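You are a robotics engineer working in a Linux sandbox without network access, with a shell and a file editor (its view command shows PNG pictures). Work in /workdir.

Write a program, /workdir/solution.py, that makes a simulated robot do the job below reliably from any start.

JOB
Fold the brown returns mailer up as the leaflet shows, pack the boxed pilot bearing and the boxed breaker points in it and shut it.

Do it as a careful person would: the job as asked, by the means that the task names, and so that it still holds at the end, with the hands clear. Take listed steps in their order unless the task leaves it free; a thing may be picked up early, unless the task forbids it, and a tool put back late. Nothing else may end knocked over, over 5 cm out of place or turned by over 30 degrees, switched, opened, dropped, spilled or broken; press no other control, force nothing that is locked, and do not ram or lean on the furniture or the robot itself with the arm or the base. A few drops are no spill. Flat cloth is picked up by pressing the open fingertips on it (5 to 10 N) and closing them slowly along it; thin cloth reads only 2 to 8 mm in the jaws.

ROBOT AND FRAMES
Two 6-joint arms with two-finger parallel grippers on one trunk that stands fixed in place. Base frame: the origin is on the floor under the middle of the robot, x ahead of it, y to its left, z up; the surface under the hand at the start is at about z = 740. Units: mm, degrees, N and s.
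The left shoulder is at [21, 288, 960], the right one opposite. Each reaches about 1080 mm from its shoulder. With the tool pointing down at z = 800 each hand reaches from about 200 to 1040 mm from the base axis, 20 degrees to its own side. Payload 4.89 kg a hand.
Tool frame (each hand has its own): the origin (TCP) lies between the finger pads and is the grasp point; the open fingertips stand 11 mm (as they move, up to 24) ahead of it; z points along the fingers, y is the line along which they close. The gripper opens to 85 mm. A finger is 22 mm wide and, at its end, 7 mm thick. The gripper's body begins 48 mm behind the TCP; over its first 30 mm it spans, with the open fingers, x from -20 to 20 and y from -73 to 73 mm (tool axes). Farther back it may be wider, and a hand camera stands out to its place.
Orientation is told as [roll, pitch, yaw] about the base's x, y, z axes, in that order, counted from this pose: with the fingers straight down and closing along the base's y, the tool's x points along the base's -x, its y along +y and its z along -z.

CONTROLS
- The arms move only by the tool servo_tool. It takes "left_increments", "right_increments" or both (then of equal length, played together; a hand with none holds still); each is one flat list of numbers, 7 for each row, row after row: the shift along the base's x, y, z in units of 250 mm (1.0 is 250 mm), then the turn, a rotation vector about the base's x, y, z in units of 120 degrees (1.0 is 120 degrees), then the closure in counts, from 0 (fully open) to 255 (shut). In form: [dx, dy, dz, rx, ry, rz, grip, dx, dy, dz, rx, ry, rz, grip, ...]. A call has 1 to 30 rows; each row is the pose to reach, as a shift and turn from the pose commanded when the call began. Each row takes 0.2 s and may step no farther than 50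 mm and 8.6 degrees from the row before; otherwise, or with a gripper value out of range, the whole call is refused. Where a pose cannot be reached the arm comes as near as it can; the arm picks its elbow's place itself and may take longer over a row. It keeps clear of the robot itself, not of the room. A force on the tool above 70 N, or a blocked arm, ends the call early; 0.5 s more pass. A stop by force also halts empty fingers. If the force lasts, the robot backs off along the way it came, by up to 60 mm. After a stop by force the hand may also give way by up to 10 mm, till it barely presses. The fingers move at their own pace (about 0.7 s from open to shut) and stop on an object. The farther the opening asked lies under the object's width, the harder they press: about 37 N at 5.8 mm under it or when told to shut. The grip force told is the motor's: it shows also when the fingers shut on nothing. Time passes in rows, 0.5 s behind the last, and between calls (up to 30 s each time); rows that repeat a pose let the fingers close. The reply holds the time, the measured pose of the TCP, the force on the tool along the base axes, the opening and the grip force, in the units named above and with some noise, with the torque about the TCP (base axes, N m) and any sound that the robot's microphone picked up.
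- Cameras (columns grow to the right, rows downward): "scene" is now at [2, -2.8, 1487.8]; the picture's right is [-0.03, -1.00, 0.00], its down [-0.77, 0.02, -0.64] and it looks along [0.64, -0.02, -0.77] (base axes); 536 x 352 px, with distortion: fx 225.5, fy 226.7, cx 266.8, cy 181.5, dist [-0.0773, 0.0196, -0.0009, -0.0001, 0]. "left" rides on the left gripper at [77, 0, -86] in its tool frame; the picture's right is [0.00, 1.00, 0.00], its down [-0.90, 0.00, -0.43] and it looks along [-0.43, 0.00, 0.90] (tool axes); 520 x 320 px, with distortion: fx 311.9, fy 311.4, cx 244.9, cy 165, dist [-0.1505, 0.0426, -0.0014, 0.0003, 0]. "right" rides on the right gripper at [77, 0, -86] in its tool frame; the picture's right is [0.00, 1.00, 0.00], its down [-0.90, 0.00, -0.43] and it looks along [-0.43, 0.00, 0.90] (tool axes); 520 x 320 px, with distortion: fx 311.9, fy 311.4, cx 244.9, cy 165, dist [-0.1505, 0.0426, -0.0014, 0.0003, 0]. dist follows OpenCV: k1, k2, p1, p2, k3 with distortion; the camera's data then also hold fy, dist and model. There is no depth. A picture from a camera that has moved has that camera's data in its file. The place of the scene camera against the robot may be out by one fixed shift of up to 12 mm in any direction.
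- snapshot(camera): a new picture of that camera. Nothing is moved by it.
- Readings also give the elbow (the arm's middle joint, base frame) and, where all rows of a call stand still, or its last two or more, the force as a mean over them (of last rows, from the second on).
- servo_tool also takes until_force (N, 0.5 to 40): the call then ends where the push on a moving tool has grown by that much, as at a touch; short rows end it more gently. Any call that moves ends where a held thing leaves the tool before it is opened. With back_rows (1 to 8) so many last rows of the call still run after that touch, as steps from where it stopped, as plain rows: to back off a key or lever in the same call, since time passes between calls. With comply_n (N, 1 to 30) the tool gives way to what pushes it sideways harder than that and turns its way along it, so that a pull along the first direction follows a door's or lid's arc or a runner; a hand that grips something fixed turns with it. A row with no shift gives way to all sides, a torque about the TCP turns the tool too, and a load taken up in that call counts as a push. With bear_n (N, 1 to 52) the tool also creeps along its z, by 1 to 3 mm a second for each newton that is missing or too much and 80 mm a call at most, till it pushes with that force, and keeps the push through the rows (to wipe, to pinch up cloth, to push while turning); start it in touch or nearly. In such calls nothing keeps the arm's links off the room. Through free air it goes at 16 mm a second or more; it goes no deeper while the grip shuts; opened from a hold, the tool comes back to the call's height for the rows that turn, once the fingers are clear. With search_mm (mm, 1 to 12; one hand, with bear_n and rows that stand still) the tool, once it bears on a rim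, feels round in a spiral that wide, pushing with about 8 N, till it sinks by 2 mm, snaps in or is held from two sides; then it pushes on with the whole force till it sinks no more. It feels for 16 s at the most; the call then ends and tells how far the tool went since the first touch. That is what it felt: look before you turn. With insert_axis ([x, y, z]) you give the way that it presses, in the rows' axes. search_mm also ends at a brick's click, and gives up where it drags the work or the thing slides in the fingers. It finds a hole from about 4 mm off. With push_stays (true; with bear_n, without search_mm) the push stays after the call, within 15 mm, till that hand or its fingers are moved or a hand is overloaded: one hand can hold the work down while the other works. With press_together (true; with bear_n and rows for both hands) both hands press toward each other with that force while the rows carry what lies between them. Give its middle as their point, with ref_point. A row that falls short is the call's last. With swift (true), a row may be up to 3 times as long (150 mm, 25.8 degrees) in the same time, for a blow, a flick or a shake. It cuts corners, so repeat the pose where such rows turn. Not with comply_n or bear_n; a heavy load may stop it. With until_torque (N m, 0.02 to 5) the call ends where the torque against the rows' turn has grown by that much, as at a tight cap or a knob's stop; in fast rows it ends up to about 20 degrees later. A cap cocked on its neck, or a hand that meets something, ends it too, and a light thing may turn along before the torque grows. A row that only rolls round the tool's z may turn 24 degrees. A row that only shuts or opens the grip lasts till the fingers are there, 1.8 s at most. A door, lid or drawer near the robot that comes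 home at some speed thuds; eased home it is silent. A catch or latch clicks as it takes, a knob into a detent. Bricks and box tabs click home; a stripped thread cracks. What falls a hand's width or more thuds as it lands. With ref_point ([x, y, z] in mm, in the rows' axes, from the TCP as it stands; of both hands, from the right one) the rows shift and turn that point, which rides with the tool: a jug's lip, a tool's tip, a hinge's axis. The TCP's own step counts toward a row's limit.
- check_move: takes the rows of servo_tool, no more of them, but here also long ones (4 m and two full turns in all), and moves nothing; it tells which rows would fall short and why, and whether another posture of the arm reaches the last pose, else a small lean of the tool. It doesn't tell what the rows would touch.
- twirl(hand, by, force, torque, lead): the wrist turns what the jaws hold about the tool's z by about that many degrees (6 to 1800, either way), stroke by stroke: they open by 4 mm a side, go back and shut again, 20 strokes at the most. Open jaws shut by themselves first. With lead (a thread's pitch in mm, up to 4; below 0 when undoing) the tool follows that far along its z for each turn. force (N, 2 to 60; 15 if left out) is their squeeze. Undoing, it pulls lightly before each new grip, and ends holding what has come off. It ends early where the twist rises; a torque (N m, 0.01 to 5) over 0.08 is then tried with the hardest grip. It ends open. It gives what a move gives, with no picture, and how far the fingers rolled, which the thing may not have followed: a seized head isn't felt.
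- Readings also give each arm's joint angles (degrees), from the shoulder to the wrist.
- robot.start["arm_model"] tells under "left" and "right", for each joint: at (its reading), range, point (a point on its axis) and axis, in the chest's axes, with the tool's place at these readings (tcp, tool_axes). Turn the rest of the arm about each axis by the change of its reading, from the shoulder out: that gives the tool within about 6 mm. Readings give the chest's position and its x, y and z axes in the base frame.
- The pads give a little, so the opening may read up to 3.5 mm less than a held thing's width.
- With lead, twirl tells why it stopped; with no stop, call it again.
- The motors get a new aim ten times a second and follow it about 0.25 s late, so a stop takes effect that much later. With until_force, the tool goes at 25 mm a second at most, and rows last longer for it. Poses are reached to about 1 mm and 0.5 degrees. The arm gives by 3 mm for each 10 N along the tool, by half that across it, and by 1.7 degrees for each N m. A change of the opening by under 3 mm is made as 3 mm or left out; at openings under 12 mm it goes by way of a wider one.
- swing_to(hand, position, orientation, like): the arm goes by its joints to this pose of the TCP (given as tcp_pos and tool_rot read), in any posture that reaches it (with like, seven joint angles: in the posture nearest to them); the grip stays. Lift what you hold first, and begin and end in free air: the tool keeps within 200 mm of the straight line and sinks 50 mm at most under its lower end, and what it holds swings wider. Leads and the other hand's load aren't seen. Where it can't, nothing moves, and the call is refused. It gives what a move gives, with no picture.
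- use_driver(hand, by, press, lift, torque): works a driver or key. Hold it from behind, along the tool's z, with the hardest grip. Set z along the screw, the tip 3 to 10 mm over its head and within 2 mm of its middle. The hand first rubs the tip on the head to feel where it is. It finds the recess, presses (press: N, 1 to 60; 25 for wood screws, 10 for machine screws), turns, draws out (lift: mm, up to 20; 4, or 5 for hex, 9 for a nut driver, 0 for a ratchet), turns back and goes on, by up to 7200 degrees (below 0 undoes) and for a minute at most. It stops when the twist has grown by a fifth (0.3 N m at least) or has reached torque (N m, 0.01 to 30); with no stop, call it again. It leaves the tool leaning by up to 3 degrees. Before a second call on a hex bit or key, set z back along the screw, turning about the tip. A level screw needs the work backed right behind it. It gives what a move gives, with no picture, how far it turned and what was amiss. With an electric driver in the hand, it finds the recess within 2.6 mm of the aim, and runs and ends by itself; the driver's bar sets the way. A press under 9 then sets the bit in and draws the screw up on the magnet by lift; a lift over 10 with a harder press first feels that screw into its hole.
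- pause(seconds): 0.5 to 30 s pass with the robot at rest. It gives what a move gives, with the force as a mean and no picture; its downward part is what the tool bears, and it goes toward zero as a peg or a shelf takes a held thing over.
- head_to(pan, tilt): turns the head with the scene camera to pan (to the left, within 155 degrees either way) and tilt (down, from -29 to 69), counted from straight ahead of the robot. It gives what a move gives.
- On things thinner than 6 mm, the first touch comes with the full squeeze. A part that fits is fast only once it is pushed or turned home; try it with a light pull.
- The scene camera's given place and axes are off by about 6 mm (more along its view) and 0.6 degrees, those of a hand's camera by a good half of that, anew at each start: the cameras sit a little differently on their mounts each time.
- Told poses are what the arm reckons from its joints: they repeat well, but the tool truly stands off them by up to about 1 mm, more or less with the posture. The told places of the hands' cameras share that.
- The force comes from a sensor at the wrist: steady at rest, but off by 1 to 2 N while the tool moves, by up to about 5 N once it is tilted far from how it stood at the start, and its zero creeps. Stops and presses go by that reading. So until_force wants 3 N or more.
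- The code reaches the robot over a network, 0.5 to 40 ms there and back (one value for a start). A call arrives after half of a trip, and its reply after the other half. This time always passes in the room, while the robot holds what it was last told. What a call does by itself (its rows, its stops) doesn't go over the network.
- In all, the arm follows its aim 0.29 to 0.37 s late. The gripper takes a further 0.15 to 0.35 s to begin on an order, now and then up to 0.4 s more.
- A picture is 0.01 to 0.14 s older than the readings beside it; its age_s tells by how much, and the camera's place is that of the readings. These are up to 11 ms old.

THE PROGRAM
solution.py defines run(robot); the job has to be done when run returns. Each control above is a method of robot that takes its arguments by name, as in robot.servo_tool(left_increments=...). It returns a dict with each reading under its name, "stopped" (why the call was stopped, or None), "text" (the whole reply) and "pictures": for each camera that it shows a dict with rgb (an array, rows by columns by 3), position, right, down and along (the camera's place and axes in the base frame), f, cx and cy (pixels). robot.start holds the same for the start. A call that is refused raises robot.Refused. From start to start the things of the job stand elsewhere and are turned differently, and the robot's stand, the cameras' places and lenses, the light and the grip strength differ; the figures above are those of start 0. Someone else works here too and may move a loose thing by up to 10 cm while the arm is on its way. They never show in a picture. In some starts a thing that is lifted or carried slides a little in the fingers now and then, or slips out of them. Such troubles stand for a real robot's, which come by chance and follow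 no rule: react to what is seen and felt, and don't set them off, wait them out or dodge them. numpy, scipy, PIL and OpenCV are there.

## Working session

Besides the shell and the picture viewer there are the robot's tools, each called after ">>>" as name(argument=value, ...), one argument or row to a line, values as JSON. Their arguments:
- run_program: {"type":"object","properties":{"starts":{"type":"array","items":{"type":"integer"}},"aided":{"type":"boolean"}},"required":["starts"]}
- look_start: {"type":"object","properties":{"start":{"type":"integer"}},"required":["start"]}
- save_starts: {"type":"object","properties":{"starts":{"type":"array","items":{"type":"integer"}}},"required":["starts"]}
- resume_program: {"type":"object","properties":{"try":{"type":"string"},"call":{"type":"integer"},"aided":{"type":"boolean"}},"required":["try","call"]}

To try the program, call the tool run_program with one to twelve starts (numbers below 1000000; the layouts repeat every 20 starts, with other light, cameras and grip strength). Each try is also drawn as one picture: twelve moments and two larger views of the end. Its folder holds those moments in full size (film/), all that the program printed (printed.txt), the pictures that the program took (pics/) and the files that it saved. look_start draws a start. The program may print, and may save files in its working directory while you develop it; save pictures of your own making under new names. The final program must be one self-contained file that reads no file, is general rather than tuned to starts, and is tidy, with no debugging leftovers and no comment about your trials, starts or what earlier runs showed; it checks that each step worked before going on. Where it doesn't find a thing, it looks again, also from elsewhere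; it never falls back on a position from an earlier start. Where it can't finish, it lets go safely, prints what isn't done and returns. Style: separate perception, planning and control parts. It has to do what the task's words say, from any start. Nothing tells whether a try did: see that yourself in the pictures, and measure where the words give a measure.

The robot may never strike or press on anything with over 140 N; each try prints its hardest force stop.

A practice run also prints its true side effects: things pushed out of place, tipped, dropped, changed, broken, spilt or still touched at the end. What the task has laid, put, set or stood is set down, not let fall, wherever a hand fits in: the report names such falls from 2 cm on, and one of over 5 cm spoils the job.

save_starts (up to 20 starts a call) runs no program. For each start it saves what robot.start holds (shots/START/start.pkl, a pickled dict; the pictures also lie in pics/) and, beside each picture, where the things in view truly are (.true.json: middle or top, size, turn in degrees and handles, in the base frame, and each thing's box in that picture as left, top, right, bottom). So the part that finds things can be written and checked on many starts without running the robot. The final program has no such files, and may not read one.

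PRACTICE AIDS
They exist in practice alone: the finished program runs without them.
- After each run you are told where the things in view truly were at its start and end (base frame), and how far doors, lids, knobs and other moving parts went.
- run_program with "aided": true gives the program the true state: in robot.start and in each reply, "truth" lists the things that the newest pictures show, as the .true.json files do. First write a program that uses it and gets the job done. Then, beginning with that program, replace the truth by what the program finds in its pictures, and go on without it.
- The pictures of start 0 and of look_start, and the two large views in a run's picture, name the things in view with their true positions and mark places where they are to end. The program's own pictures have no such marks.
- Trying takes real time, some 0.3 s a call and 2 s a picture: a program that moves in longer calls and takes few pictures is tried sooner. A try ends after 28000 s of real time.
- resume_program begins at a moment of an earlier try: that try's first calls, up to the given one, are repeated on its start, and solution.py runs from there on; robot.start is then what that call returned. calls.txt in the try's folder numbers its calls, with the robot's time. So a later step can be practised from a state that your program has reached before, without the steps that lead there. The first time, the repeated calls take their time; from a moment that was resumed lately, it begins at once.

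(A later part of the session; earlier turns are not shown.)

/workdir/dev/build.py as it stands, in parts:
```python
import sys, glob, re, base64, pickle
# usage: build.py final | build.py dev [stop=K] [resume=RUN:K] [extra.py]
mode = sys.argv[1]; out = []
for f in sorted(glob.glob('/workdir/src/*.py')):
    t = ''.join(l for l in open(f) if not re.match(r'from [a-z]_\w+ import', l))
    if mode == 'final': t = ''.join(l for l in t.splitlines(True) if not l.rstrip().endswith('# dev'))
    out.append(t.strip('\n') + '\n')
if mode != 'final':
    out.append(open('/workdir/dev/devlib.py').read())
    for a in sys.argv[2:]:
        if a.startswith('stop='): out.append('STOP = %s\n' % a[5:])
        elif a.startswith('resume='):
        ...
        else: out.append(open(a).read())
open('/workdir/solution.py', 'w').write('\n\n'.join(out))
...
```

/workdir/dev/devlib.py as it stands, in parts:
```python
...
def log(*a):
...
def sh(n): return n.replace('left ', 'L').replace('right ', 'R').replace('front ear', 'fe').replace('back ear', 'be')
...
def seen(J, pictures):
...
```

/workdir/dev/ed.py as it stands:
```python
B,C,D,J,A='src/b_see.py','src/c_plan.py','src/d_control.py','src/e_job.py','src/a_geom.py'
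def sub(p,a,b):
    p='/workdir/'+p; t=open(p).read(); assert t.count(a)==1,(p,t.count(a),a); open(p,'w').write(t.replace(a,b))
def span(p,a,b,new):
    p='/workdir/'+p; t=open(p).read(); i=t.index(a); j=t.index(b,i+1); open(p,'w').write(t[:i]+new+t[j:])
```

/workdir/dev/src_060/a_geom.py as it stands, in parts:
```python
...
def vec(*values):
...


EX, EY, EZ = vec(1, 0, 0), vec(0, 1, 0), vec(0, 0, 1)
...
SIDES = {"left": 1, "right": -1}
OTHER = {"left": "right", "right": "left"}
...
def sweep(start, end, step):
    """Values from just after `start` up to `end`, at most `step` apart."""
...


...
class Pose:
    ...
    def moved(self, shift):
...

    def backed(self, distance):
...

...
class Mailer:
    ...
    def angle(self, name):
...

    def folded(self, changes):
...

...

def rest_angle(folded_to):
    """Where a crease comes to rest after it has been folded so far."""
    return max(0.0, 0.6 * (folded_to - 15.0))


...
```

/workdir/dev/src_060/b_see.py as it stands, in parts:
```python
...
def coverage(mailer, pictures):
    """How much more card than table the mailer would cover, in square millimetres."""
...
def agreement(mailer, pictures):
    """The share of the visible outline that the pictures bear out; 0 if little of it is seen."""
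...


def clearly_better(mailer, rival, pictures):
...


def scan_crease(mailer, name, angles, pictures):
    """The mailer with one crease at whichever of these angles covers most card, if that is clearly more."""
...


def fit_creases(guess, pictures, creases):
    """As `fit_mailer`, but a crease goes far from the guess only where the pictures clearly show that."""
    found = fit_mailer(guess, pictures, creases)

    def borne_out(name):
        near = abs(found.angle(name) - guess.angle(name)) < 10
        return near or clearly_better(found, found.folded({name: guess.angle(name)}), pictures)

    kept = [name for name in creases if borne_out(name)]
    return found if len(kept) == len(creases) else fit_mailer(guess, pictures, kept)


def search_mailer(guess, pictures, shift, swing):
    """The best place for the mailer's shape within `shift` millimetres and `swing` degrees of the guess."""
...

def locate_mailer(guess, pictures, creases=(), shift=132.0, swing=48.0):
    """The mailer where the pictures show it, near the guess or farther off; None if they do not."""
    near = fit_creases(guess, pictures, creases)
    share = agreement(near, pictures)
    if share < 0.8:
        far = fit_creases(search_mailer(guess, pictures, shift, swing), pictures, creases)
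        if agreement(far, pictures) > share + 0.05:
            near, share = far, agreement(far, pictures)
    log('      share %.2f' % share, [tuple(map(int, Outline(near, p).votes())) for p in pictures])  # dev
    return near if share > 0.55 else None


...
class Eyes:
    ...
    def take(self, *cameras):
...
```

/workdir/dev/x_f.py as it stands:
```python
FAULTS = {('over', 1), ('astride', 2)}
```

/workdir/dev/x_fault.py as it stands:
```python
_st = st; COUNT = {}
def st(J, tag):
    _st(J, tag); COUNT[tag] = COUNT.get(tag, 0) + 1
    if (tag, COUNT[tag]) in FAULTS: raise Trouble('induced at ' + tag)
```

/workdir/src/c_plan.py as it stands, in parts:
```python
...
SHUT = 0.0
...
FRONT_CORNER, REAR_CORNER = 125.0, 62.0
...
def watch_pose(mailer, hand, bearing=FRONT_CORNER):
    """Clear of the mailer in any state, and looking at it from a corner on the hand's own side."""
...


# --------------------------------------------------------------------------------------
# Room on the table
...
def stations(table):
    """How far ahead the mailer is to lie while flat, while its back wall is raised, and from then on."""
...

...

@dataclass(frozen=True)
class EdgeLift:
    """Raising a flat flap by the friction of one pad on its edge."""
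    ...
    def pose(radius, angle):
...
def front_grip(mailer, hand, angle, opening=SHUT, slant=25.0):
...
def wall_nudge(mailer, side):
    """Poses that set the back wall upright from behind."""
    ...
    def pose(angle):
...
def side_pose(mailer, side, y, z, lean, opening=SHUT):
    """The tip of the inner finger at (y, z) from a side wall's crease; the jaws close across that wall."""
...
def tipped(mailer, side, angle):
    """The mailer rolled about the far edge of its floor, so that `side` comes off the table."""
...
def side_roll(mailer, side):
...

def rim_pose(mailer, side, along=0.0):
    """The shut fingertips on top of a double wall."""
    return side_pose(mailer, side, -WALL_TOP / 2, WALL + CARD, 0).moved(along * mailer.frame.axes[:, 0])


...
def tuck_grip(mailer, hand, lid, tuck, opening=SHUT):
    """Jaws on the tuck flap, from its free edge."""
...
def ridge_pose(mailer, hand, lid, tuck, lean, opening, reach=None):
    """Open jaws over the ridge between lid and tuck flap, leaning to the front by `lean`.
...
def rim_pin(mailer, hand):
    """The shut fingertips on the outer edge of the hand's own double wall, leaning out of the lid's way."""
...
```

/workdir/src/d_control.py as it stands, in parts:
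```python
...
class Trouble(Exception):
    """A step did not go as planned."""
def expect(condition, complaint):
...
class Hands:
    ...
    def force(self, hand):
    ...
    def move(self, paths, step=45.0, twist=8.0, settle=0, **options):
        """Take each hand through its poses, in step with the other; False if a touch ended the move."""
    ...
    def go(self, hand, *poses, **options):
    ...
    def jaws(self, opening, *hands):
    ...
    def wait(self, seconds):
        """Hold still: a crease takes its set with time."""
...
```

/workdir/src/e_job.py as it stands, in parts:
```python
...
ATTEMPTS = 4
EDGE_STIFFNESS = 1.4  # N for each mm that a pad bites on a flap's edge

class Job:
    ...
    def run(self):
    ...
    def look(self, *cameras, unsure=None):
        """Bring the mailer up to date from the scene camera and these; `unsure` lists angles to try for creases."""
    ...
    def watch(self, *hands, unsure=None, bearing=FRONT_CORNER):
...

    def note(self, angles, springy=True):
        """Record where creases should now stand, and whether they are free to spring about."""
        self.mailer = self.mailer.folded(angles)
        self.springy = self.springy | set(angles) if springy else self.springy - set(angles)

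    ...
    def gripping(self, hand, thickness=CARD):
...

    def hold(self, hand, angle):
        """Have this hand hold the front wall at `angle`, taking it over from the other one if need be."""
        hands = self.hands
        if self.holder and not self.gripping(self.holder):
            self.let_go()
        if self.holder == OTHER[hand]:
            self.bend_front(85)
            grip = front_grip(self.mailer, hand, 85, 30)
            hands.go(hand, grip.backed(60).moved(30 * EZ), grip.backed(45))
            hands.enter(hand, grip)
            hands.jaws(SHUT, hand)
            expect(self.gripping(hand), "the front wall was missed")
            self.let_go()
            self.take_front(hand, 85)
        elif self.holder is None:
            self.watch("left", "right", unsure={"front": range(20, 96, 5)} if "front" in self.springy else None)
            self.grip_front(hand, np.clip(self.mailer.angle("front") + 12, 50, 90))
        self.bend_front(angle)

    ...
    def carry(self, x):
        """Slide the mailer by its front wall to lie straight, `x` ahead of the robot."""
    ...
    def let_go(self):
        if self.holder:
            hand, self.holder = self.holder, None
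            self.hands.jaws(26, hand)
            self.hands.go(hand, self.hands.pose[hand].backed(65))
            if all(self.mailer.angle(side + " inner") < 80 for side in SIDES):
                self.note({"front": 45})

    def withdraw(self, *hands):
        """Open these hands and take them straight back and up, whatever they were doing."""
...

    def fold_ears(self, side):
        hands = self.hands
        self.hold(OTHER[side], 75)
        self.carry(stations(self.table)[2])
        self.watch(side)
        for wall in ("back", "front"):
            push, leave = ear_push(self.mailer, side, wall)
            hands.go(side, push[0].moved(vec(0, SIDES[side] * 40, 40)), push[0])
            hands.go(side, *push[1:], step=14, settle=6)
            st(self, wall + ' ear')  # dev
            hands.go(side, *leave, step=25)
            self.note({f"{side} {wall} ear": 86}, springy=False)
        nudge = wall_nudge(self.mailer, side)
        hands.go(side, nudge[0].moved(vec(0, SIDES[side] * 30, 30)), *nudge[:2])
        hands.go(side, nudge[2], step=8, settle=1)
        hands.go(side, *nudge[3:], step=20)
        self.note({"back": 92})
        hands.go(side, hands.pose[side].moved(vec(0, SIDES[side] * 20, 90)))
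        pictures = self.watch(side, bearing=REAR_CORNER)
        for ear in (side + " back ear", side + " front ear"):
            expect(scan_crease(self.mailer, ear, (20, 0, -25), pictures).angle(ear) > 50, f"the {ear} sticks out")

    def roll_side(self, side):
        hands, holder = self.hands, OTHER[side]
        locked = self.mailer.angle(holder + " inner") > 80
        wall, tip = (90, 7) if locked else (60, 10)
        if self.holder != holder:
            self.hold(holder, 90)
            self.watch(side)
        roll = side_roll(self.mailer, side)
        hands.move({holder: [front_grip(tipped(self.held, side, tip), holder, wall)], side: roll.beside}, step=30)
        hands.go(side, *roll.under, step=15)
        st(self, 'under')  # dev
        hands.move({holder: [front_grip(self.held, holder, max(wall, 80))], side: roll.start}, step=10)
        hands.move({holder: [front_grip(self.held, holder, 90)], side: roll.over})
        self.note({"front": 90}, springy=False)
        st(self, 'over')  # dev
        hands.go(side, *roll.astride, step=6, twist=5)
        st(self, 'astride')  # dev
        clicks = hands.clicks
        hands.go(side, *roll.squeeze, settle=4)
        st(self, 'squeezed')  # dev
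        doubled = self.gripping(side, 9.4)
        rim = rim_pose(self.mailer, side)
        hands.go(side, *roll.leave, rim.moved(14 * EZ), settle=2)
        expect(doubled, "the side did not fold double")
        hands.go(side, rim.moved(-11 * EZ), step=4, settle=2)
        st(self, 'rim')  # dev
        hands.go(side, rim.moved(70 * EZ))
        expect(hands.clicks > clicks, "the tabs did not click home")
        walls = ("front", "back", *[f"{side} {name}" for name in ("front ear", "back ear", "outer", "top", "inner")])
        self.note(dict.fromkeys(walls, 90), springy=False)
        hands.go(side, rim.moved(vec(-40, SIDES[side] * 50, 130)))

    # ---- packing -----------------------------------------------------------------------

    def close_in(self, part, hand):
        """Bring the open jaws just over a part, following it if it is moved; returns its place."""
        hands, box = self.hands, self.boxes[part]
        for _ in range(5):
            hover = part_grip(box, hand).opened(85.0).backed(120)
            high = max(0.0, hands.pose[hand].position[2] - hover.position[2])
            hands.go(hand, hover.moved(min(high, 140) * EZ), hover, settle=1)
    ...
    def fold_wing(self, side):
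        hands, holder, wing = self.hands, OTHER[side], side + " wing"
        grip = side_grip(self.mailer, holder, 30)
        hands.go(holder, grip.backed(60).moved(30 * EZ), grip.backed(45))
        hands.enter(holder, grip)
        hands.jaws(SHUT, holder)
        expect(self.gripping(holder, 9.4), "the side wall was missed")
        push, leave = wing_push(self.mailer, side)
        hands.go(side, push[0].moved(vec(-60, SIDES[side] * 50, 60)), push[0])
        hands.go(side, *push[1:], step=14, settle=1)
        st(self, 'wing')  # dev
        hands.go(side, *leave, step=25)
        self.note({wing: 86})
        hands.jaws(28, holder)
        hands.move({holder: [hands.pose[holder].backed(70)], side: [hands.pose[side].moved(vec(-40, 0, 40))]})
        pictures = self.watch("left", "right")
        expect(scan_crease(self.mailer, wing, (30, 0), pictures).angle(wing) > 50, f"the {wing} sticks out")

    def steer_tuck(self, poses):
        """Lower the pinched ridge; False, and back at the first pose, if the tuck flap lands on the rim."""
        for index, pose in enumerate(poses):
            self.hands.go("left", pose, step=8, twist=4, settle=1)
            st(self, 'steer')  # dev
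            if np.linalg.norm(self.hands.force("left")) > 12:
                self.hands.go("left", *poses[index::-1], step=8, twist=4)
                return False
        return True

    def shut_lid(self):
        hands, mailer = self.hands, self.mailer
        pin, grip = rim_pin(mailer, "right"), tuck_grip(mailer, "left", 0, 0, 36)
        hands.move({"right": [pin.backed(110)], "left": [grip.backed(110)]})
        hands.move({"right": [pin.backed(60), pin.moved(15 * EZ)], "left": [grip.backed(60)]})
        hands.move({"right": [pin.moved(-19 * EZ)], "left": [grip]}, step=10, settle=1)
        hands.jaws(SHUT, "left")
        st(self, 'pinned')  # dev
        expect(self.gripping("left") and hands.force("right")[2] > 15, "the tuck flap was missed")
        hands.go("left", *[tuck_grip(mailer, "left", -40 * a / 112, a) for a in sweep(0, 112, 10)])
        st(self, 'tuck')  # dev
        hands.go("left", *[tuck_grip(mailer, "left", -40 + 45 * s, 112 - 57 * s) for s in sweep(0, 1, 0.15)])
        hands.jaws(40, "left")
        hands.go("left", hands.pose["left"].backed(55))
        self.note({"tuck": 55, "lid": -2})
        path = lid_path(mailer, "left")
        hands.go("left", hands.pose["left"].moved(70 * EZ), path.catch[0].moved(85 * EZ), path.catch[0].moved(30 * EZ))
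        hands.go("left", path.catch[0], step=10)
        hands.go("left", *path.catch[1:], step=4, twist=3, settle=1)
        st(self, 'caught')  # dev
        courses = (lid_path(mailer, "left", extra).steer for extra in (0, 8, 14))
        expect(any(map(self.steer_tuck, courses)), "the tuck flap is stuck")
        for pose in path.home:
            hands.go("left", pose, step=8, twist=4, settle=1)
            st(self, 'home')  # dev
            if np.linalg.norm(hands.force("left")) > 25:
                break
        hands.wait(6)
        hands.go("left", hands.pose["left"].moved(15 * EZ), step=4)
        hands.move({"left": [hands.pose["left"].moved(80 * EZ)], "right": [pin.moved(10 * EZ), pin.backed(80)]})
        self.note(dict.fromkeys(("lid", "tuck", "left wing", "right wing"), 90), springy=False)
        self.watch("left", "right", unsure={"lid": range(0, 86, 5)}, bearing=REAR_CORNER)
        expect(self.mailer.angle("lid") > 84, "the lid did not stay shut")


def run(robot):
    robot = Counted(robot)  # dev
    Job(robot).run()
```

```bash
cd /workdir; python3 - <<'EOF'
import sys; sys.path.insert(0,'dev')
from ed import *
sub(C, '''def rim_pose(mailer, side, along=0.0):''', '''def side_unroll(mailer, side):
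    """Poses that come down within a curled side flap and smooth it out on the table."""
    course = ((-34, 150), (-34, 74), (12, 72), (36, 10), (60, 6), (135, 6))
    return [side_pose(mailer, side, y, z, 0) for y, z in course]


def rolled(mailer, side, outer=90.0, top=90.0, inner=90.0):
    return mailer.folded({side + " outer": outer, side + " top": top, side + " inner": inner})


def rim_pose(mailer, side, along):''')
span(J, "    def fold_ears(self, side):", "        self.watch(side)\n        for wall", '''    def locked(self, side):
        return self.mailer.angle(side + " inner") > 80

    def fold_ears(self, side):
        hands = self.hands
        self.hold(OTHER[side], 90 if self.locked(OTHER[side]) else 75)
        self.carry(stations(self.table)[2])
''')
sub(J, """            if all(self.mailer.angle(side + " inner") < 80 for side in SIDES):""", """            if not any(map(self.locked, SIDES)):""")
span(J, "    def roll_side(self, side):", "    # ---- packing", '''    def roll_side(self, side):
        hands, clicks = self.hands, self.hands.clicks
        if self.holder != OTHER[side] or self.failures:
            self.hold(OTHER[side], 90)
            self.watch(side)
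        if not self.failures:
            self.double_side(side)
        elif not self.side_stands(side):
            self.unroll_side(side)
            self.fold_ears(side)
            self.double_side(side)
        for along in (0, -22, 15):
            rim = rim_pose(self.mailer, side, along)
            hands.go(side, rim.moved(14 * EZ), settle=2)
            hands.go(side, rim.moved(-11 * EZ), step=4, settle=2)
            st(self, 'rim')  # dev
            hands.go(side, rim.moved(14 * EZ))
            if hands.clicks > clicks:
                break
        hands.go(side, rim.moved(70 * EZ), rim.moved(vec(-40, SIDES[side] * 50, 130)))
        expect(hands.clicks > clicks or self.side_stands(side), "the tabs did not catch")
        walls = ("front", "back", *[f"{side} {name}" for name in ("front ear", "back ear", "outer", "top", "inner")])
        self.note(dict.fromkeys(walls, 90), springy=False)

    def double_side(self, side):
        """Tip the mailer to get under a side flap, roll the flap over the ears and squeeze it double."""
        hands, holder = self.hands, OTHER[side]
        wall, tip = (90, 7) if self.locked(holder) else (60, 10)
        roll = side_roll(self.mailer, side)
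        hands.move({holder: [front_grip(tipped(self.held, side, tip), holder, wall)], side: roll.beside}, step=30)
        hands.go(side, *roll.under, step=15)
        st(self, 'under')  # dev
        hands.move({holder: [front_grip(self.held, holder, max(wall, 80))], side: roll.start}, step=10)
        hands.move({holder: [front_grip(self.held, holder, 90)], side: roll.over})
        self.note({"front": 90}, springy=False)
        st(self, 'over')  # dev
        hands.go(side, *roll.astride, step=6, twist=5)
        st(self, 'astride')  # dev
        hands.go(side, *roll.squeeze, settle=4)
        st(self, 'squeezed')  # dev
        doubled = self.gripping(side, DOUBLE_WALL)
        hands.go(side, *roll.leave)
        expect(doubled, "the side did not fold double")

    def side_stands(self, side):
        """Whether the pictures show this side as a double wall, with no flap sticking out."""
        pictures = self.watch(side, bearing=REAR_CORNER)
        sprung = [rolled(self.mailer, side, outer, curl, curl) for outer in (0, 20, 45, 60) for curl in (0, 25, 50)]
        st(self, 'stands? %s' % [int(coverage(o, pictures) - coverage(rolled(self.mailer, side), pictures)) for o in sprung])  # dev
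        return not any(clearly_better(option, rolled(self.mailer, side), pictures) for option in sprung)

    def unroll_side(self, side):
        hands, path = self.hands, side_unroll(self.mailer, side)
        hands.go(side, path[0].moved(vec(-20, SIDES[side] * 90, 40)), path[0])
        hands.go(side, *path[1:], step=10, settle=4)
        st(self, 'unrolled')  # dev
        hands.go(side, path[-1].backed(150))

''')
sub(J, "self.gripping(holder, 9.4)", "self.gripping(holder, DOUBLE_WALL)")
sub(J, "EDGE_STIFFNESS = 1.4", "DOUBLE_WALL = 9.4  # what the jaws read on a rolled side\nEDGE_STIFFNESS = 1.4")
EOF
echo "FAULTS = {('astride', 1), ('astride', 3), ('squeezed', 2)}" > dev/x_f.py; python3 dev/build.py dev stop=8 resume=061_start118:6 dev/x_fault.py dev/x_f.py
```

```text
/workdir/runs/061_start118 call 137
```

>>> resume_program(
  try="061_start118",
  call=137,
  aided=true,
)

```text
start 118: the program ran to its end; ended at 338 s after 59 calls; force stops 0; side effects: none; picture: runs/065_start118/film.png
truly, at the start (base frame, mm): brown returns mailer middle [579.0, -6.0, 741.0], turned -78.0 degrees; boxed pilot bearing middle [692.0, 248.0, 749.0], turned -22.0 degrees; brown returns mailer inside top [583.0, -5.0, 743.0], turned -78.0 degrees; boxed breaker points middle [616.0, -333.0, 749.0], turned 131.0 degrees; brown returns mailer left inner wall middle [539.0, 179.0, 741.0], turned to -0.0 degrees (shut 90.0, open 0.0); brown returns mailer right inner wall middle [619.0, -191.0, 741.0], turned to -0.0 degrees (shut 90.0, open 0.0); brown returns mailer left wall top middle [547.0, 145.0, 741.0], turned to -0.0 degrees (shut 90.0, open 0.0); brown returns mailer left outer wall middle [554.0, 111.0, 741.0], turned to -0.0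 degrees (shut 90.0, open 0.0); brown returns mailer right wall top middle [612.0, -157.0, 741.0], turned to -0.0 degrees (shut 90.0, open 0.0); brown returns mailer left front ear middle [477.0, 82.0, 741.0], turned to -0.0 degrees (shut 90.0, open 0.0); brown returns mailer left back ear middle [636.0, 116.0, 741.0], turned to 0.0 degrees (shut 90.0, open 0.0); brown returns mailer right outer wall middle [605.0, -123.0, 741.0], turned to -0.0 degrees (shut 90.0, open 0.0); brown returns mailer right back ear middle [682.0, -94.0, 741.0], turned to 0.0 degrees (shut 90.0, open 0.0); brown returns mailer right lid wing middle [761.0, -69.0, 741.0], turned to 0.0 degrees (shut 90.0, open 0.0); brown returns mailer left lid wing middle [719.0, 126.0, 741.0], turned to 0.0 degrees (shut 90.0, open 0.0); brown returns mailer right front ear middle [522.0, -128.0, 741.0], turned to -0.0 degrees (shut 90.0, open 0.0)
truly, at the end (base frame, mm): brown returns mailer middle [575.0, 12.0, 741.0], turned -90.0 degrees; boxed pilot bearing middle [692.0, 304.0, 749.0], turned -22.0 degrees; brown returns mailer inside top [579.0, 12.0, 743.0], turned -90.0 degrees; boxed breaker points middle [680.0, -330.0, 749.0], turned 131.0 degrees; brown returns mailer tuck flap middle [623.0, 12.0, 932.0], turned to -0.0 degrees (shut 90.0, open 0.0); brown returns mailer left lid wing middle [627.0, 112.0, 854.0], turned to 0.8 degrees (shut 90.0, open 0.0); brown returns mailer right lid wing middle [649.0, -71.0, 855.0], turned to -75.9 degrees (shut 90.0, open 0.0); brown returns mailer right inner wall middle [574.0, -164.0, 788.0], turned to 24.9 degrees (shut 90.0, open 0.0); brown returns mailer left front ear middle [524.0, 96.0, 779.0], turned to 92.7 degrees (shut 90.0, open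 0.0); brown returns mailer right front ear middle [523.0, -72.0, 779.0], turned to 91.0 degrees (shut 90.0, open 0.0); brown returns mailer lid middle [627.0, 11.0, 854.0], turned to 5.3 degrees (shut 90.0, open 0.0); brown returns mailer right wall top middle [574.0, -138.0, 767.0], turned to -6.5 degrees (shut 90.0, open 0.0); brown returns mailer left back ear middle [606.0, 99.0, 773.0], turned to 84.4 degrees (shut 90.0, open 0.0); brown returns mailer right outer wall middle [575.0, -106.0, 754.0], turned to 22.5 degrees (shut 90.0, open 0.0); brown returns mailer right back ear middle [605.0, -74.0, 773.0], turned to 87.4 degrees (shut 90.0, open 0.0); brown returns mailer front wall middle [505.0, 12.0, 766.0], turned to 53.2 degrees (shut 90.0, open 0.0)
truly, parts that move: brown returns mailer left inner wall turns from 90 (shut) to 0 (open) degrees: -0 at the start, -0 to 0.8 on the way, 0.4 at the end; brown returns mailer right inner wall turns from 90 (shut) to 0 (open) degrees: -0 at the start, -0 to 60.7 on the way, 24.9 at the end; brown returns mailer left wall top turns from 90 (shut) to 0 (open) degrees: -0 at the start, -0 to 0.8 on the way, 0.3 at the end; brown returns mailer left outer wall turns from 90 (shut) to 0 (open) degrees: -0 at the start, -0.7 to 9.4 on the way, 0.1 at the end; brown returns mailer right wall top turns from 90 (shut) to 0 (open) degrees: -0 at the start, -6.9 to 99 on the way, -6.5 at the end; brown returns mailer left front ear turns from 90 (shut) to 0 (open) degrees: -0 at the start, -0 to 93.2 on the way, 92.7 at the end; brown returns mailer left back ear turns from 90 (shut) to 0 (open) degrees: 0 at the start, 0 to 85.5 on the way, 84.4 at the end; brown returns mailer right outer wall turns from 90 (shut) to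 0 (open) degrees: -0 at the start, -0 to 90.4 on the way, 22.5 at the end
Could not roll the right side in: induced at astride
Could not roll the right side in: the mailer had to be sought
Could not roll the right side in: the mailer had to be sought
Could not roll the right side in: the mailer had to be sought
Not done: roll the right side in; roll the left side in; pack the boxed breaker points; pack the boxed pilot bearing; fold the right wing in; fold the left wing in; tuck the lid in
```

```bash
cd /workdir; grep -v "share\|left the tool\|TROUBLE ind" runs/065*/log.txt | cut -c1-220
```

```text
== 6 roll the right side in (call 137)
  under     t240 L[-1,0,3] w3.1 R[0,2,5] w0.0 back=90 front=60 Lbe=85 Lfe=93 Louter=9 Rbe=88 Rfe=91 | 569 2 757 y1 t10
  over      t246 L[1,2,1] w2.9 R[0,-1,2] w0.0 front=89 Louter=1 Rinner=13 Router=90 Rtop=57 | 570 2 742 y1 t0
  astride   t252 L[1,0,1] w3.1 R[0,0,5] w27.6 Rinner=60 Rtop=99 | 570 0 742 y1 t0
PRINT Could not roll the right side in: induced at astride
  seen1 t0 570 0 y1.4 err -0.2 +0.1 +0.4 back=89/89 lid=-0/0
  seen2 t0 570 1 y1.3 err -0.1 +0.5 +0.3 back=89/89 lid=0/0
  seen3 t0 569 1 y1.0 err -1.3 +1.1 -0.0 back=89/89 lid=-1/0
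  stands? [-17765, -12543, -4270, -15884, -4951, -410, -5345, 4424, 7489, 1618, 4667, 5212] t264 L[0,0,2] w3.1 R[0,1,2] w85.2 Rinner=29 Router=50 Rtop=84 | 570 0 742 y1 t0
  unrolled  t277 L[1,0,1] w3.1 R[0,0,2] w0.0 Rinner=7 Router=0 Rtop=-4 | 570 0 742 y1 t0
  seen4 t0 570 1 y1.4 err -0.1 -0.3 +0.4 back=88/88 lid=-0/0
  back ear  t293 L[-18,29,2] w6.7 R[19,-28,20] w0.0 front=93 lid=7 Rbe=91 Rinner=61 Router=12 Rtop=60 Rwing=-140 | 553 8 754 y-7 t14
  front ear t303 L[-3,29,9] w12.0 R[3,-26,6] w0.0 back=85 front=68 Rbe=88 Rfe=143 Rinner=31 Router=72 Rtop=-5 Rwing=-77 | 577 39 748 y16 t4
PRINT Could not roll the right side in: the mailer had to be sought
  TROUBLE the mailer had to be sought t319 L[0,0,2] w2.9 R[0,0,2] w84.7 back=92 front=75 Rfe=91 Rinner=25 Router=22 | 568 13 746 y2 t3
PRINT Could not roll the right side in: the mailer had to be sought
  TROUBLE the mailer had to be sought t323 L[0,0,2] w2.9 R[0,0,2] w84.7 | 568 13 746 y2 t3
PRINT Could not roll the right side in: the mailer had to be sought
  TROUBLE the mailer had to be sought t327 L[0,0,2] w2.9 R[0,0,2] w84.7 | 568 13 746 y2 t3
PRINT Not done: roll the right side in; roll the left side in; pack the boxed breaker points; pack the boxed pilot bearing; fold the right wing in; fold the left wing in; tuck the lid in
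```

```bash
cd /workdir; python3 - <<'EOF'
import sys; sys.path.insert(0,'dev')
from ed import *
sub(J, "        self.hold(OTHER[side], 90 if self.locked(OTHER[side]) else 75)\n", "        self.hold(OTHER[side], 75)\n")
sub(J, """    def locked(self, side):
        return self.mailer.angle(side + " inner") > 80

""", "")
sub(J, """    def hold(self, hand, angle):""", """    def locked(self, side):
        return self.mailer.angle(side + " inner") > 80

    def hold(self, hand, angle):""")
span(J, "        nudge = wall_nudge(self.mailer, side)\n", "    def roll_side(self, side):", '''        self.right_back_wall(side)
        pictures = self.watch(side, bearing=REAR_CORNER)
        for ear in (side + " back ear", side + " front ear"):
            expect(scan_crease(self.mailer, ear, (20, 0, -25), pictures).angle(ear) > 50, f"the {ear} sticks out")

    def right_back_wall(self, hand):
        """Nudge the back wall upright: its ears stand too high for the side flaps while it leans."""
        hands, nudge = self.hands, wall_nudge(self.mailer, hand)
        hands.go(hand, nudge[0].moved(vec(0, SIDES[hand] * 30, 30)), *nudge[:2])
        hands.go(hand, nudge[2], step=8, settle=1)
        hands.go(hand, *nudge[3:], step=20)
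        self.note({"back": 92})
        hands.go(hand, hands.pose[hand].moved(vec(0, SIDES[hand] * 20, 90)))

''')
sub(J, """            self.unroll_side(side)
            self.fold_ears(side)
""", """            self.right_back_wall(side)
            self.unroll_side(side)
""")
EOF
sed -i 's/right_back_wall/nudge_back/g' src/e_job.py; python3 dev/build.py dev stop=8 resume=061_start118:6 dev/x_fault.py dev/x_f.py
```

```text
/workdir/runs/061_start118 call 137
```

>>> resume_program(
  try="061_start118",
  call=137,
  aided=true,
)

```text
start 118: the program ran to its end; ended at 298 s after 51 calls; force stops 0; side effects: none; picture: runs/066_start118/film.png
truly, at the start (base frame, mm): brown returns mailer middle [579.0, -6.0, 741.0], turned -78.0 degrees; boxed pilot bearing middle [692.0, 248.0, 749.0], turned -22.0 degrees; brown returns mailer inside top [583.0, -5.0, 743.0], turned -78.0 degrees; boxed breaker points middle [616.0, -333.0, 749.0], turned 131.0 degrees; brown returns mailer left inner wall middle [539.0, 179.0, 741.0], turned to -0.0 degrees (shut 90.0, open 0.0); brown returns mailer right inner wall middle [619.0, -191.0, 741.0], turned to -0.0 degrees (shut 90.0, open 0.0); brown returns mailer left wall top middle [547.0, 145.0, 741.0], turned to -0.0 degrees (shut 90.0, open 0.0); brown returns mailer left outer wall middle [554.0, 111.0, 741.0], turned to -0.0 degrees (shut 90.0, open 0.0); brown returns mailer right wall top middle [612.0, -157.0, 741.0], turned to -0.0 degrees (shut 90.0, open 0.0); brown returns mailer left front ear middle [477.0, 82.0, 741.0], turned to -0.0 degrees (shut 90.0, open 0.0); brown returns mailer left back ear middle [636.0, 116.0, 741.0], turned to 0.0 degrees (shut 90.0, open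 0.0); brown returns mailer right outer wall middle [605.0, -123.0, 741.0], turned to -0.0 degrees (shut 90.0, open 0.0); brown returns mailer right back ear middle [682.0, -94.0, 741.0], turned to 0.0 degrees (shut 90.0, open 0.0); brown returns mailer right lid wing middle [761.0, -69.0, 741.0], turned to 0.0 degrees (shut 90.0, open 0.0); brown returns mailer left lid wing middle [719.0, 126.0, 741.0], turned to 0.0 degrees (shut 90.0, open 0.0); brown returns mailer right front ear middle [522.0, -128.0, 741.0], turned to -0.0 degrees (shut 90.0, open 0.0)
truly, at the end (base frame, mm): brown returns mailer middle [594.0, -1.0, 741.0], turned -91.0 degrees; boxed pilot bearing middle [692.0, 304.0, 749.0], turned -22.0 degrees; brown returns mailer inside top [598.0, -1.0, 743.0], turned -91.0 degrees; boxed breaker points middle [680.0, -330.0, 749.0], turned 131.0 degrees; brown returns mailer right inner wall middle [592.0, -107.0, 819.0], turned to 28.3 degrees (shut 90.0, open 0.0); brown returns mailer right lid wing middle [650.0, -102.0, 854.0], turned to 0.0 degrees (shut 90.0, open 0.0); brown returns mailer left lid wing middle [654.0, 98.0, 854.0], turned to 0.9 degrees (shut 90.0, open 0.0); brown returns mailer tuck flap middle [656.0, -2.0, 932.0], turned to -0.0 degrees (shut 90.0, open 0.0); brown returns mailer right wall top middle [591.0, -128.0, 793.0], turned to 54.9 degrees (shut 90.0, open 0.0); brown returns mailer left front ear middle [543.0, 84.0, 779.0], turned to 93.0 degrees (shut 90.0, open 0.0); brown returns mailer right front ear middle [540.0, -85.0, 779.0], turned to 89.0 degrees (shut 90.0, open 0.0); brown returns mailer right outer wall middle [592.0, -109.0, 766.0], turned to 49.9 degrees (shut 90.0, open 0.0); brown returns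 mailer lid middle [652.0, -2.0, 854.0], turned to 0.3 degrees (shut 90.0, open 0.0); brown returns mailer right back ear middle [623.0, -87.0, 773.0], turned to 88.3 degrees (shut 90.0, open 0.0); brown returns mailer left back ear middle [627.0, 86.0, 773.0], turned to 85.4 degrees (shut 90.0, open 0.0); brown returns mailer front wall middle [523.0, 1.0, 766.0], turned to 51.8 degrees (shut 90.0, open 0.0)
truly, parts that move: brown returns mailer left inner wall turns from 90 (shut) to 0 (open) degrees: -0 at the start, -0 to 0.8 on the way, 0.8 at the end; brown returns mailer right inner wall turns from 90 (shut) to 0 (open) degrees: -0 at the start, -0 to 58.9 on the way, 28.3 at the end; brown returns mailer left wall top turns from 90 (shut) to 0 (open) degrees: -0 at the start, -0 to 0.8 on the way, 0.8 at the end; brown returns mailer left outer wall turns from 90 (shut) to 0 (open) degrees: -0 at the start, -0 to 9.7 on the way, 0.1 at the end; brown returns mailer right wall top turns from 90 (shut) to 0 (open) degrees: -0 at the start, -0 to 99.2 on the way, 54.9 at the end; brown returns mailer left front ear turns from 90 (shut) to 0 (open) degrees: -0 at the start, -0 to 93.2 on the way, 93 at the end; brown returns mailer left back ear turns from 90 (shut) to 0 (open) degrees: 0 at the start, 0 to 85.5 on the way, 85.4 at the end; brown returns mailer right outer wall turns from 90 (shut) to 0 (open) degrees: -0 at the start, -0 to 90.4 on the way, 49.9 at the end
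Could not roll the right side in: induced at astride
Could not roll the right side in: the mailer had to be sought
Could not roll the right side in: the mailer had to be sought
Could not roll the right side in: the mailer had to be sought
Not done: roll the right side in; roll the left side in; pack the boxed breaker points; pack the boxed pilot bearing; fold the right wing in; fold the left wing in; tuck the lid in
```

```bash
cd /workdir; grep -v "share\|left the tool\|TROUBLE ind" runs/066*/log.txt | cut -c1-220
```

```text
== 6 roll the right side in (call 137)
  under     t240 L[-1,-1,2] w3.1 R[0,3,5] w0.0 back=91 front=60 Lbe=85 Lfe=93 Louter=10 Rbe=88 Rfe=91 | 570 2 757 y1 t10
  over      t246 L[0,1,1] w2.9 R[0,-1,2] w0.0 front=89 Louter=1 Rinner=13 Router=90 Rtop=56 | 570 1 742 y1 t0
  astride   t253 L[0,2,2] w2.9 R[1,-1,4] w28.3 Rinner=59 Rtop=99 | 570 0 742 y1 t0
PRINT Could not roll the right side in: induced at astride
  seen1 t0 570 -1 y1.4 err -0.2 +0.1 +0.4 back=89/88 lid=0/0
  seen2 t0 569 -1 y1.3 err -0.6 +0.3 +0.3 back=89/88 lid=0/0
PRINT Could not roll the right side in: the mailer had to be sought
  TROUBLE the mailer had to be sought t267 L[1,0,2] w3.1 R[0,1,2] w84.7 back=88 Rinner=28 Router=50 Rtop=83 | 570 -1 742 y1 t0
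  seen3 t0 570 -1 y1.3 err -0.4 +0.1 +0.3 back=89/88 lid=0/0
  seen4 t0 570 -1 y1.3 err -0.3 +0.2 +0.3 back=89/88 lid=0/0
PRINT Could not roll the right side in: the mailer had to be sought
  TROUBLE the mailer had to be sought t277 L[1,1,2] w3.1 R[0,0,2] w84.7 | 570 -1 741 y1 t0
  seen5 t0 570 -1 y1.3 err -0.5 +0.2 +0.3 back=88/88 lid=0/0
  seen6 t0 570 -1 y1.3 err -0.3 +0.2 +0.3 back=88/88 lid=0/0
PRINT Could not roll the right side in: the mailer had to be sought
  TROUBLE the mailer had to be sought t287 L[1,0,3] w3.1 R[0,1,2] w84.7 | 570 -1 742 y1 t0
PRINT Not done: roll the right side in; roll the left side in; pack the boxed breaker points; pack the boxed pilot bearing; fold the right wing in; fold the left wing in; tuck the lid in
```

```bash
cd /workdir; grep -n "unsure\|scan_crease" src/*.py | cut -c1-170
```

```text
src/b_see.py:242:def scan_crease(mailer, name, angles, pictures):
src/e_job.py:72:    def look(self, *cameras, unsure=None):
src/e_job.py:73:        """Bring the mailer up to date from the scene camera and these; `unsure` lists angles to try for creases."""
src/e_job.py:82:        for name, angles in (unsure or {}).items():
src/e_job.py:83:            found = scan_crease(found, name, angles, pictures)
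src/e_job.py:84:        self.mailer = fit_creases(found, pictures, sorted(self.springy)) if unsure else found
src/e_job.py:88:    def watch(self, *hands, unsure=None, bearing=FRONT_CORNER):
src/e_job.py:90:        return self.look(*hands, unsure=unsure)
src/e_job.py:139:            self.watch("left", "right", unsure={"front": range(20, 96, 5)} if "front" in self.springy else None)
src/e_job.py:296:        self.look("right", unsure={"front": range(0, 61, 5)} if "front" in self.springy else None)
src/e_job.py:311:            self.watch("left", "right", unsure={"back": range(0, 100, 5)})
src/e_job.py:342:        self.look("left", unsure={ear: range(0, 61, 5)} if ear in self.springy else None)
src/e_job.py:376:            expect(scan_crease(self.mailer, ear, (20, 0, -25), pictures).angle(ear) > 50, f"the {ear} sticks out")
src/e_job.py:549:        expect(scan_crease(self.mailer, wing, (30, 0), pictures).angle(wing) > 50, f"the {wing} sticks out")
src/e_job.py:592:        self.watch("left", "right", unsure={"lid": range(0, 86, 5)}, bearing=REAR_CORNER)
```

```bash
cd /workdir; python3 - <<'EOF'
import sys; sys.path.insert(0,'dev')
from ed import *
span(B, "def scan_crease(", "def fit_creases(", '''def best_shape(mailer, shapes, pictures):
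    """The mailer with whichever of these sets of crease angles covers most card, if that is clearly more."""
    best = max(map(mailer.folded, shapes), key=lambda option: coverage(option, pictures))
    log('      scan', {sh(k): round(best.angle(k)) for k in shapes[0]}, round(coverage(best, pictures) - coverage(mailer, pictures)))  # dev
    return best if clearly_better(best, mailer, pictures) else mailer


''')
span(B, "def locate_mailer(", "    log('      share", '''def locate_mailer(guess, pictures, creases=(), shapes=(), shift=132.0, swing=48.0):
    """The mailer where the pictures show it, near the guess or farther off; None if they do not.

    `creases` may have sprung a little, and `shapes` are other shapes that it may have.
    """

    def settle(start):
        found = fit_creases(start, pictures, creases)
        return fit_creases(best_shape(found, shapes, pictures), pictures, creases) if shapes else found

    near = settle(guess)
    share = agreement(near, pictures)
    if share < 0.8:
        far = settle(search_mailer(guess, pictures, shift, swing))
        if agreement(far, pictures) > share + 0.05:
            near, share = far, agreement(far, pictures)
''')
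sub(A, '''def rest_angle(folded_to):''', '''def bends(name, angles):
    """Shapes of the mailer that differ in one crease."""
    return [{name: angle} for angle in angles]


def side_shape(side, outer, top, inner):
    return {side + " outer": outer, side + " top": top, side + " inner": inner}


def side_shapes(side):
    """The shapes that a side flap may have: rolled into a double wall, or sprung open."""
    sprung = [side_shape(side, outer, curl, curl) for outer in (0, 20, 45, 60) for curl in (0, 25, 50)]
    return [side_shape(side, 90, 90, 90), *sprung]


def rest_angle(folded_to):''')
span(C, "def rolled(", "def rim_pose(", "")
span(J, "    def look(self", "    def note(", '''    def look(self, *cameras, shapes=()):
        """Bring the mailer up to date from the scene camera and these; `shapes` are others that it may have."""
        pictures = self.eyes.take("scene", *cameras)
        found = locate_mailer(self.mailer, pictures, sorted(self.springy), shapes)
        if found is None:
            self.withdraw(*self.free)
            pictures = self.eyes.take("scene", *self.free)
            found = locate_mailer(self.mailer, pictures, sorted(self.springy), shapes, shift=204.0, swing=90.0)
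            self.mailer = found or self.mailer
            raise Trouble("the mailer had to be sought")
        self.mailer = found
        seen(self, pictures)  # dev
        return pictures

    def watch(self, *hands, shapes=(), bearing=FRONT_CORNER):
        self.hands.move({hand: [watch_pose(self.mailer, hand, bearing)] for hand in hands}, settle=1)
        return self.look(*hands, shapes=shapes)

    def sprung(self, name, top):
        """The shapes to reckon with for a crease that may have been bent before."""
        return bends(name, range(0, top + 1, 5)) if name in self.springy else ()

''')
sub(J, """unsure={"front": range(20, 96, 5)} if "front" in self.springy else None""", """shapes=self.sprung("front", 95)""")
sub(J, """unsure={"front": range(0, 61, 5)} if "front" in self.springy else None""", """shapes=self.sprung("front", 60)""")
sub(J, """unsure={"back": range(0, 100, 5)}""", """shapes=self.sprung("back", 95)""")
sub(J, """unsure={ear: range(0, 61, 5)} if ear in self.springy else None""", """shapes=self.sprung(ear, 60)""")
sub(J, """            expect(scan_crease(self.mailer, ear, (20, 0, -25), pictures).angle(ear) > 50, f"the {ear} sticks out")""",
"""            expect(best_shape(self.mailer, bends(ear, (20, 0, -25)), pictures).angle(ear) > 50, f"the {ear} sticks out")""")
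sub(J, """expect(scan_crease(self.mailer, wing, (30, 0), pictures).angle(wing) > 50""", """expect(best_shape(self.mailer, bends(wing, (30, 0)), pictures).angle(wing) > 50""")
span(J, "    def roll_side(self, side):", "    def double_side", '''    def roll_side(self, side):
        hands, clicks = self.hands, self.hands.clicks
        if self.holder != OTHER[side] or self.failures:
            self.hold(OTHER[side], 90)
            self.watch(side, shapes=side_shapes(side) if self.failures else ())
        if not self.locked(side):
            if self.failures:
                self.nudge_back(side)
                self.unroll_side(side)
            self.double_side(side)
        for along in (0, -22, 15):
            rim = rim_pose(self.mailer, side, along)
            hands.go(side, rim.moved(14 * EZ), settle=2)
            hands.go(side, rim.moved(-11 * EZ), step=4, settle=2)
            st(self, 'rim')  # dev
            hands.go(side, rim.moved(14 * EZ))
            if hands.clicks > clicks:
                break
        hands.go(side, rim.moved(70 * EZ), rim.moved(vec(-40, SIDES[side] * 50, 130)))
        if hands.clicks == clicks:
            self.watch(side, shapes=side_shapes(side))
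            expect(self.locked(side), "the tabs did not catch")
        self.note(dict.fromkeys(("front", "back", side + " front ear", side + " back ear"), 90), springy=False)

''')
sub(J, """        self.note({"front": 90}, springy=False)
        st(self, 'over')""", """        self.note({"front": 90, **side_shape(side, 45, 25, 25)}, springy=False)
        st(self, 'over')""")
span(J, """        expect(doubled, "the side did not fold double")""", "    def unroll_side", '''        expect(doubled, "the side did not fold double")
        self.note(side_shape(side, 90, 90, 90), springy=False)

''')
span(J, "    def steer_tuck(", "\n\ndef run(robot)", '''    def shut_lid(self):
        """Pin the mailer by its right wall while the left hand tucks the lid in and presses it home."""
        hands = self.hands
        if self.failures:
            self.watch("left", "right", shapes=bends("lid", range(0, 91, 5)))
        pin = rim_pin(self.mailer, "right")
        hands.go("right", pin.backed(110), pin.backed(60), pin.moved(15 * EZ))
        hands.go("right", pin.moved(-19 * EZ), step=10, settle=1)
        st(self, 'pinned')  # dev
        expect(hands.force("right")[2] > 15, "the side wall was missed")
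        if self.mailer.angle("tuck") < 30:
            self.fold_tuck()
        home = lid_home(self.mailer, "left")
        if self.mailer.angle("lid") < 65:
            self.lower_lid()
        else:
            hands.go("left", home[0].moved(110 * EZ), home[0].moved(20 * EZ))
        self.note(dict.fromkeys(("lid", "tuck", "left wing", "right wing"), 90), springy=False)
        for pose in home:
            hands.go("left", pose, step=8, twist=4, settle=1)
            st(self, 'home')  # dev
            if np.linalg.norm(hands.force("left")) > 25:
                break
        hands.wait(6)
        hands.go("left", hands.pose["left"].moved(15 * EZ), step=4)
        hands.move({"left": [hands.pose["left"].moved(80 * EZ)], "right": [pin.moved(10 * EZ), pin.backed(80)]})
        self.watch("left", "right", shapes=bends("lid", range(0, 86, 5)), bearing=REAR_CORNER)
        expect(self.mailer.angle("lid") > 84, "the lid did not stay shut")

    def fold_tuck(self):
        """Fold the tuck flap well over, swinging the lid backward to keep the hand high."""
        hands, mailer = self.hands, self.mailer
        grip = tuck_grip(mailer, "left", 0, 0, 36)
        hands.go("left", grip.backed(110), grip.backed(60))
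        hands.go("left", grip, step=10)
        hands.jaws(SHUT, "left")
        expect(self.gripping("left"), "the tuck flap was missed")
        hands.go("left", *[tuck_grip(mailer, "left", -40 * a / 112, a) for a in sweep(0, 112, 10)])
        self.note({"tuck": 55, "lid": -2})
        st(self, 'tuck')  # dev
        hands.go("left", *[tuck_grip(mailer, "left", -40 + 45 * s, 112 - 57 * s) for s in sweep(0, 1, 0.15)])
        hands.jaws(40, "left")
        hands.go("left", hands.pose["left"].backed(55), hands.pose["left"].backed(55).moved(70 * EZ))

    def lower_lid(self):
        """Take the ridge of lid and tuck flap between the jaws, and steer the flap in behind the front wall."""
        hands, catch = self.hands, lid_catch(self.mailer, "left")
        hands.go("left", catch[0].moved(85 * EZ), catch[0].moved(30 * EZ))
        hands.go("left", catch[0], step=10)
        hands.go("left", *catch[1:], step=4, twist=3, settle=1)
        self.note({"tuck": 60, "lid": 25})
        st(self, 'caught')  # dev
        courses = (lid_steer(self.mailer, "left", extra) for extra in (0, 8, 14))
        expect(any(map(self.steer_tuck, courses)), "the tuck flap is stuck")

    def steer_tuck(self, poses):
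        """Lower the pinched ridge; False, and back at the first pose, if the tuck flap lands on the rim."""
        for index, pose in enumerate(poses):
            self.hands.go("left", pose, step=8, twist=4, settle=1)
            st(self, 'steer')  # dev
            if np.linalg.norm(self.hands.force("left")) > 12:
                self.hands.go("left", *poses[index::-1], step=8, twist=4)
                return False
        return True
''')
span(C, "@dataclass(frozen=True)\nclass LidPath", "# ----------------------------------------------------------------------", '''def lid_catch(mailer, hand):
    """Poses that begin behind the lid, push it forward and close in on its ridge."""
    start = min(mailer.angle("lid") - 12, 20)
    course = [(lid, 58, -30, 85, 25) for lid in np.linspace(start, 32, 3)] + [(34, 58, -22, 70), (39, 80, -10, 62)]
    return [ridge_pose(mailer, hand, *values) for values in course]


def lid_steer(mailer, hand, extra):
    """Poses that pinch the tuck flap in, by `extra` degrees more than it needs, while it passes the rim."""
    course = [(44, 102, 4, 55), (49, 116, 13, 47), (54, 118, 18, 43), (59, 118, 22, 40), (65, 114, 26, 36)]
    return [ridge_pose(mailer, hand, lid, tuck + extra, lean, width - extra / 3) for lid, tuck, lean, width in course]


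def lid_home(mailer, hand):
    """Poses that let the tuck flap go and press the lid down."""
    course = [(70, 100, 24), (80, 95, 12), (88, 90, 5), (93, 90, 5), (96, 90, 5)]
    return [ridge_pose(mailer, hand, *values, opening=60, reach=28) for values in course]


''')
EOF
grep -n "lid_path\|LidPath\|scan_crease" dev/*.py | cut -c1-120
echo "FAULTS = {('astride', 1), ('astride', 3), ('squeezed', 2), ('steer', 4), ('home', 2)}" > dev/x_f.py; python3 dev/build.py dev resume=061_start118:6 dev/x_fault.py dev/x_f.py
```

```text
dev/dry.py:45:    J.look = lambda *a, **k: []; J.gripping = lambda *a: True; J.carrying = lambda *a: True; J.seek = lamb
dev/final_060.py:522:def scan_crease(mailer, name, angles, pictures):
dev/final_060.py:980:class LidPath:
dev/final_060.py:988:def lid_path(mailer, hand, extra=0.0):
dev/final_060.py:994:    return LidPath(*[[ridge_pose(mailer, hand, *values) for values in course] for course in (catch,
dev/final_060.py:1234:            found = scan_crease(found, name, angles, pictures)
dev/final_060.py:1515:            expect(scan_crease(self.mailer, ear, (20, 0, -25), pictures).angle(ear) > 50, f"the {e
dev/final_060.py:1644:        expect(scan_crease(self.mailer, wing, (30, 0), pictures).angle(wing) > 50, f"the {wing} st
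dev/final_060.py:1668:        path = lid_path(mailer, "left")
dev/final_060.py:1672:        courses = (lid_path(mailer, "left", extra).steer for extra in (0, 8, 14))
/workdir/runs/061_start118 call 137
```

>>> resume_program(
  try="061_start118",
  call=137,
  aided=true,
)

```text
start 118: the program ran to its end; ended at 416 s after 81 calls; force stops 0; side effects: none; picture: runs/067_start118/film.png
truly, at the start (base frame, mm): brown returns mailer middle [579.0, -6.0, 741.0], turned -78.0 degrees; boxed pilot bearing middle [692.0, 248.0, 749.0], turned -22.0 degrees; brown returns mailer inside top [583.0, -5.0, 743.0], turned -78.0 degrees; boxed breaker points middle [616.0, -333.0, 749.0], turned 131.0 degrees; brown returns mailer left inner wall middle [539.0, 179.0, 741.0], turned to -0.0 degrees (shut 90.0, open 0.0); brown returns mailer right inner wall middle [619.0, -191.0, 741.0], turned to -0.0 degrees (shut 90.0, open 0.0); brown returns mailer left wall top middle [547.0, 145.0, 741.0], turned to -0.0 degrees (shut 90.0, open 0.0); brown returns mailer left outer wall middle [554.0, 111.0, 741.0], turned to -0.0 degrees (shut 90.0, open 0.0); brown returns mailer right wall top middle [612.0, -157.0, 741.0], turned to -0.0 degrees (shut 90.0, open 0.0); brown returns mailer left front ear middle [477.0, 82.0, 741.0], turned to -0.0 degrees (shut 90.0, open 0.0); brown returns mailer left back ear middle [636.0, 116.0, 741.0], turned to 0.0 degrees (shut 90.0, open 0.0); brown returns mailer right outer wall middle [605.0, -123.0, 741.0], turned to -0.0 degrees (shut 90.0, open 0.0); brown returns mailer right back ear middle [682.0, -94.0, 741.0], turned to 0.0 degrees (shut 90.0, open 0.0); brown returns mailer right lid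 wing middle [761.0, -69.0, 741.0], turned to 0.0 degrees (shut 90.0, open 0.0); brown returns mailer left lid wing middle [719.0, 126.0, 741.0], turned to 0.0 degrees (shut 90.0, open 0.0); brown returns mailer right front ear middle [522.0, -128.0, 741.0], turned to -0.0 degrees (shut 90.0, open 0.0)
truly, at the end (base frame, mm): brown returns mailer middle [583.0, 25.0, 741.0], turned -90.0 degrees; boxed pilot bearing middle [692.0, 304.0, 749.0], turned -22.0 degrees; brown returns mailer inside top [587.0, 25.0, 743.0], turned -90.0 degrees; boxed breaker points middle [680.0, -330.0, 749.0], turned 131.0 degrees; brown returns mailer tuck flap middle [619.0, 25.0, 910.0], turned to 3.2 degrees (shut 90.0, open 0.0); brown returns mailer right inner wall middle [584.0, -143.0, 790.0], turned to 30.3 degrees (shut 90.0, open 0.0); brown returns mailer left front ear middle [531.0, 109.0, 779.0], turned to 92.7 degrees (shut 90.0, open 0.0); brown returns mailer right lid wing middle [654.0, -75.0, 841.0], turned to -8.4 degrees (shut 90.0, open 0.0); brown returns mailer left lid wing middle [654.0, 125.0, 841.0], turned to -8.0 degrees (shut 90.0, open 0.0); brown returns mailer right front ear middle [530.0, -67.0, 778.0], turned to 72.3 degrees (shut 90.0, open 0.0); brown returns mailer right wall top middle [584.0, -127.0, 761.0], turned to 16.4 degrees (shut 90.0, open 0.0); brown returns mailer lid middle [651.0, 25.0, 840.0], turned to 57.1 degrees (shut 90.0, open 0.0); brown returns mailer front wall middle [513.0, 25.0, 766.0], turned to 51.8 degrees (shut 90.0, open 0.0); brown returns mailer right outer wall middle [584.0, -93.0, 750.0], turned to 16.3 degrees (shut 90.0, open 0.0); brown returns mailer left back ear middle [634.0, 118.0, 778.0],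 turned to 70.7 degrees (shut 90.0, open 0.0); brown returns mailer right back ear middle [634.0, -67.0, 778.0], turned to 72.1 degrees (shut 90.0, open 0.0)
truly, parts that move: brown returns mailer left inner wall turns from 90 (shut) to 0 (open) degrees: -0 at the start, -0 to 0.8 on the way, 0.6 at the end; brown returns mailer right inner wall turns from 90 (shut) to 0 (open) degrees: -0 at the start, -0 to 61.1 on the way, 30.3 at the end; brown returns mailer left wall top turns from 90 (shut) to 0 (open) degrees: -0 at the start, -0 to 0.8 on the way, 0.6 at the end; brown returns mailer left outer wall turns from 90 (shut) to 0 (open) degrees: -0 at the start, -0 to 9.7 on the way, 0.2 at the end; brown returns mailer right wall top turns from 90 (shut) to 0 (open) degrees: -0 at the start, -3.8 to 98.8 on the way, 16.4 at the end; brown returns mailer left front ear turns from 90 (shut) to 0 (open) degrees: -0 at the start, -0 to 93.2 on the way, 92.7 at the end; brown returns mailer left back ear turns from 90 (shut) to 0 (open) degrees: 0 at the start, 0 to 85.5 on the way, 70.7 at the end; brown returns mailer right outer wall turns from 90 (shut) to 0 (open) degrees: -0 at the start, -0 to 90.4 on the way, 16.3 at the end
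Could not roll the right side in: induced at astride
Could not roll the right side in: the side did not fold double
Could not roll the right side in: induced at astride
Could not roll the right side in: induced at squeezed
Not done: roll the right side in; roll the left side in; pack the boxed breaker points; pack the boxed pilot bearing; fold the right wing in; fold the left wing in; tuck the lid in
```

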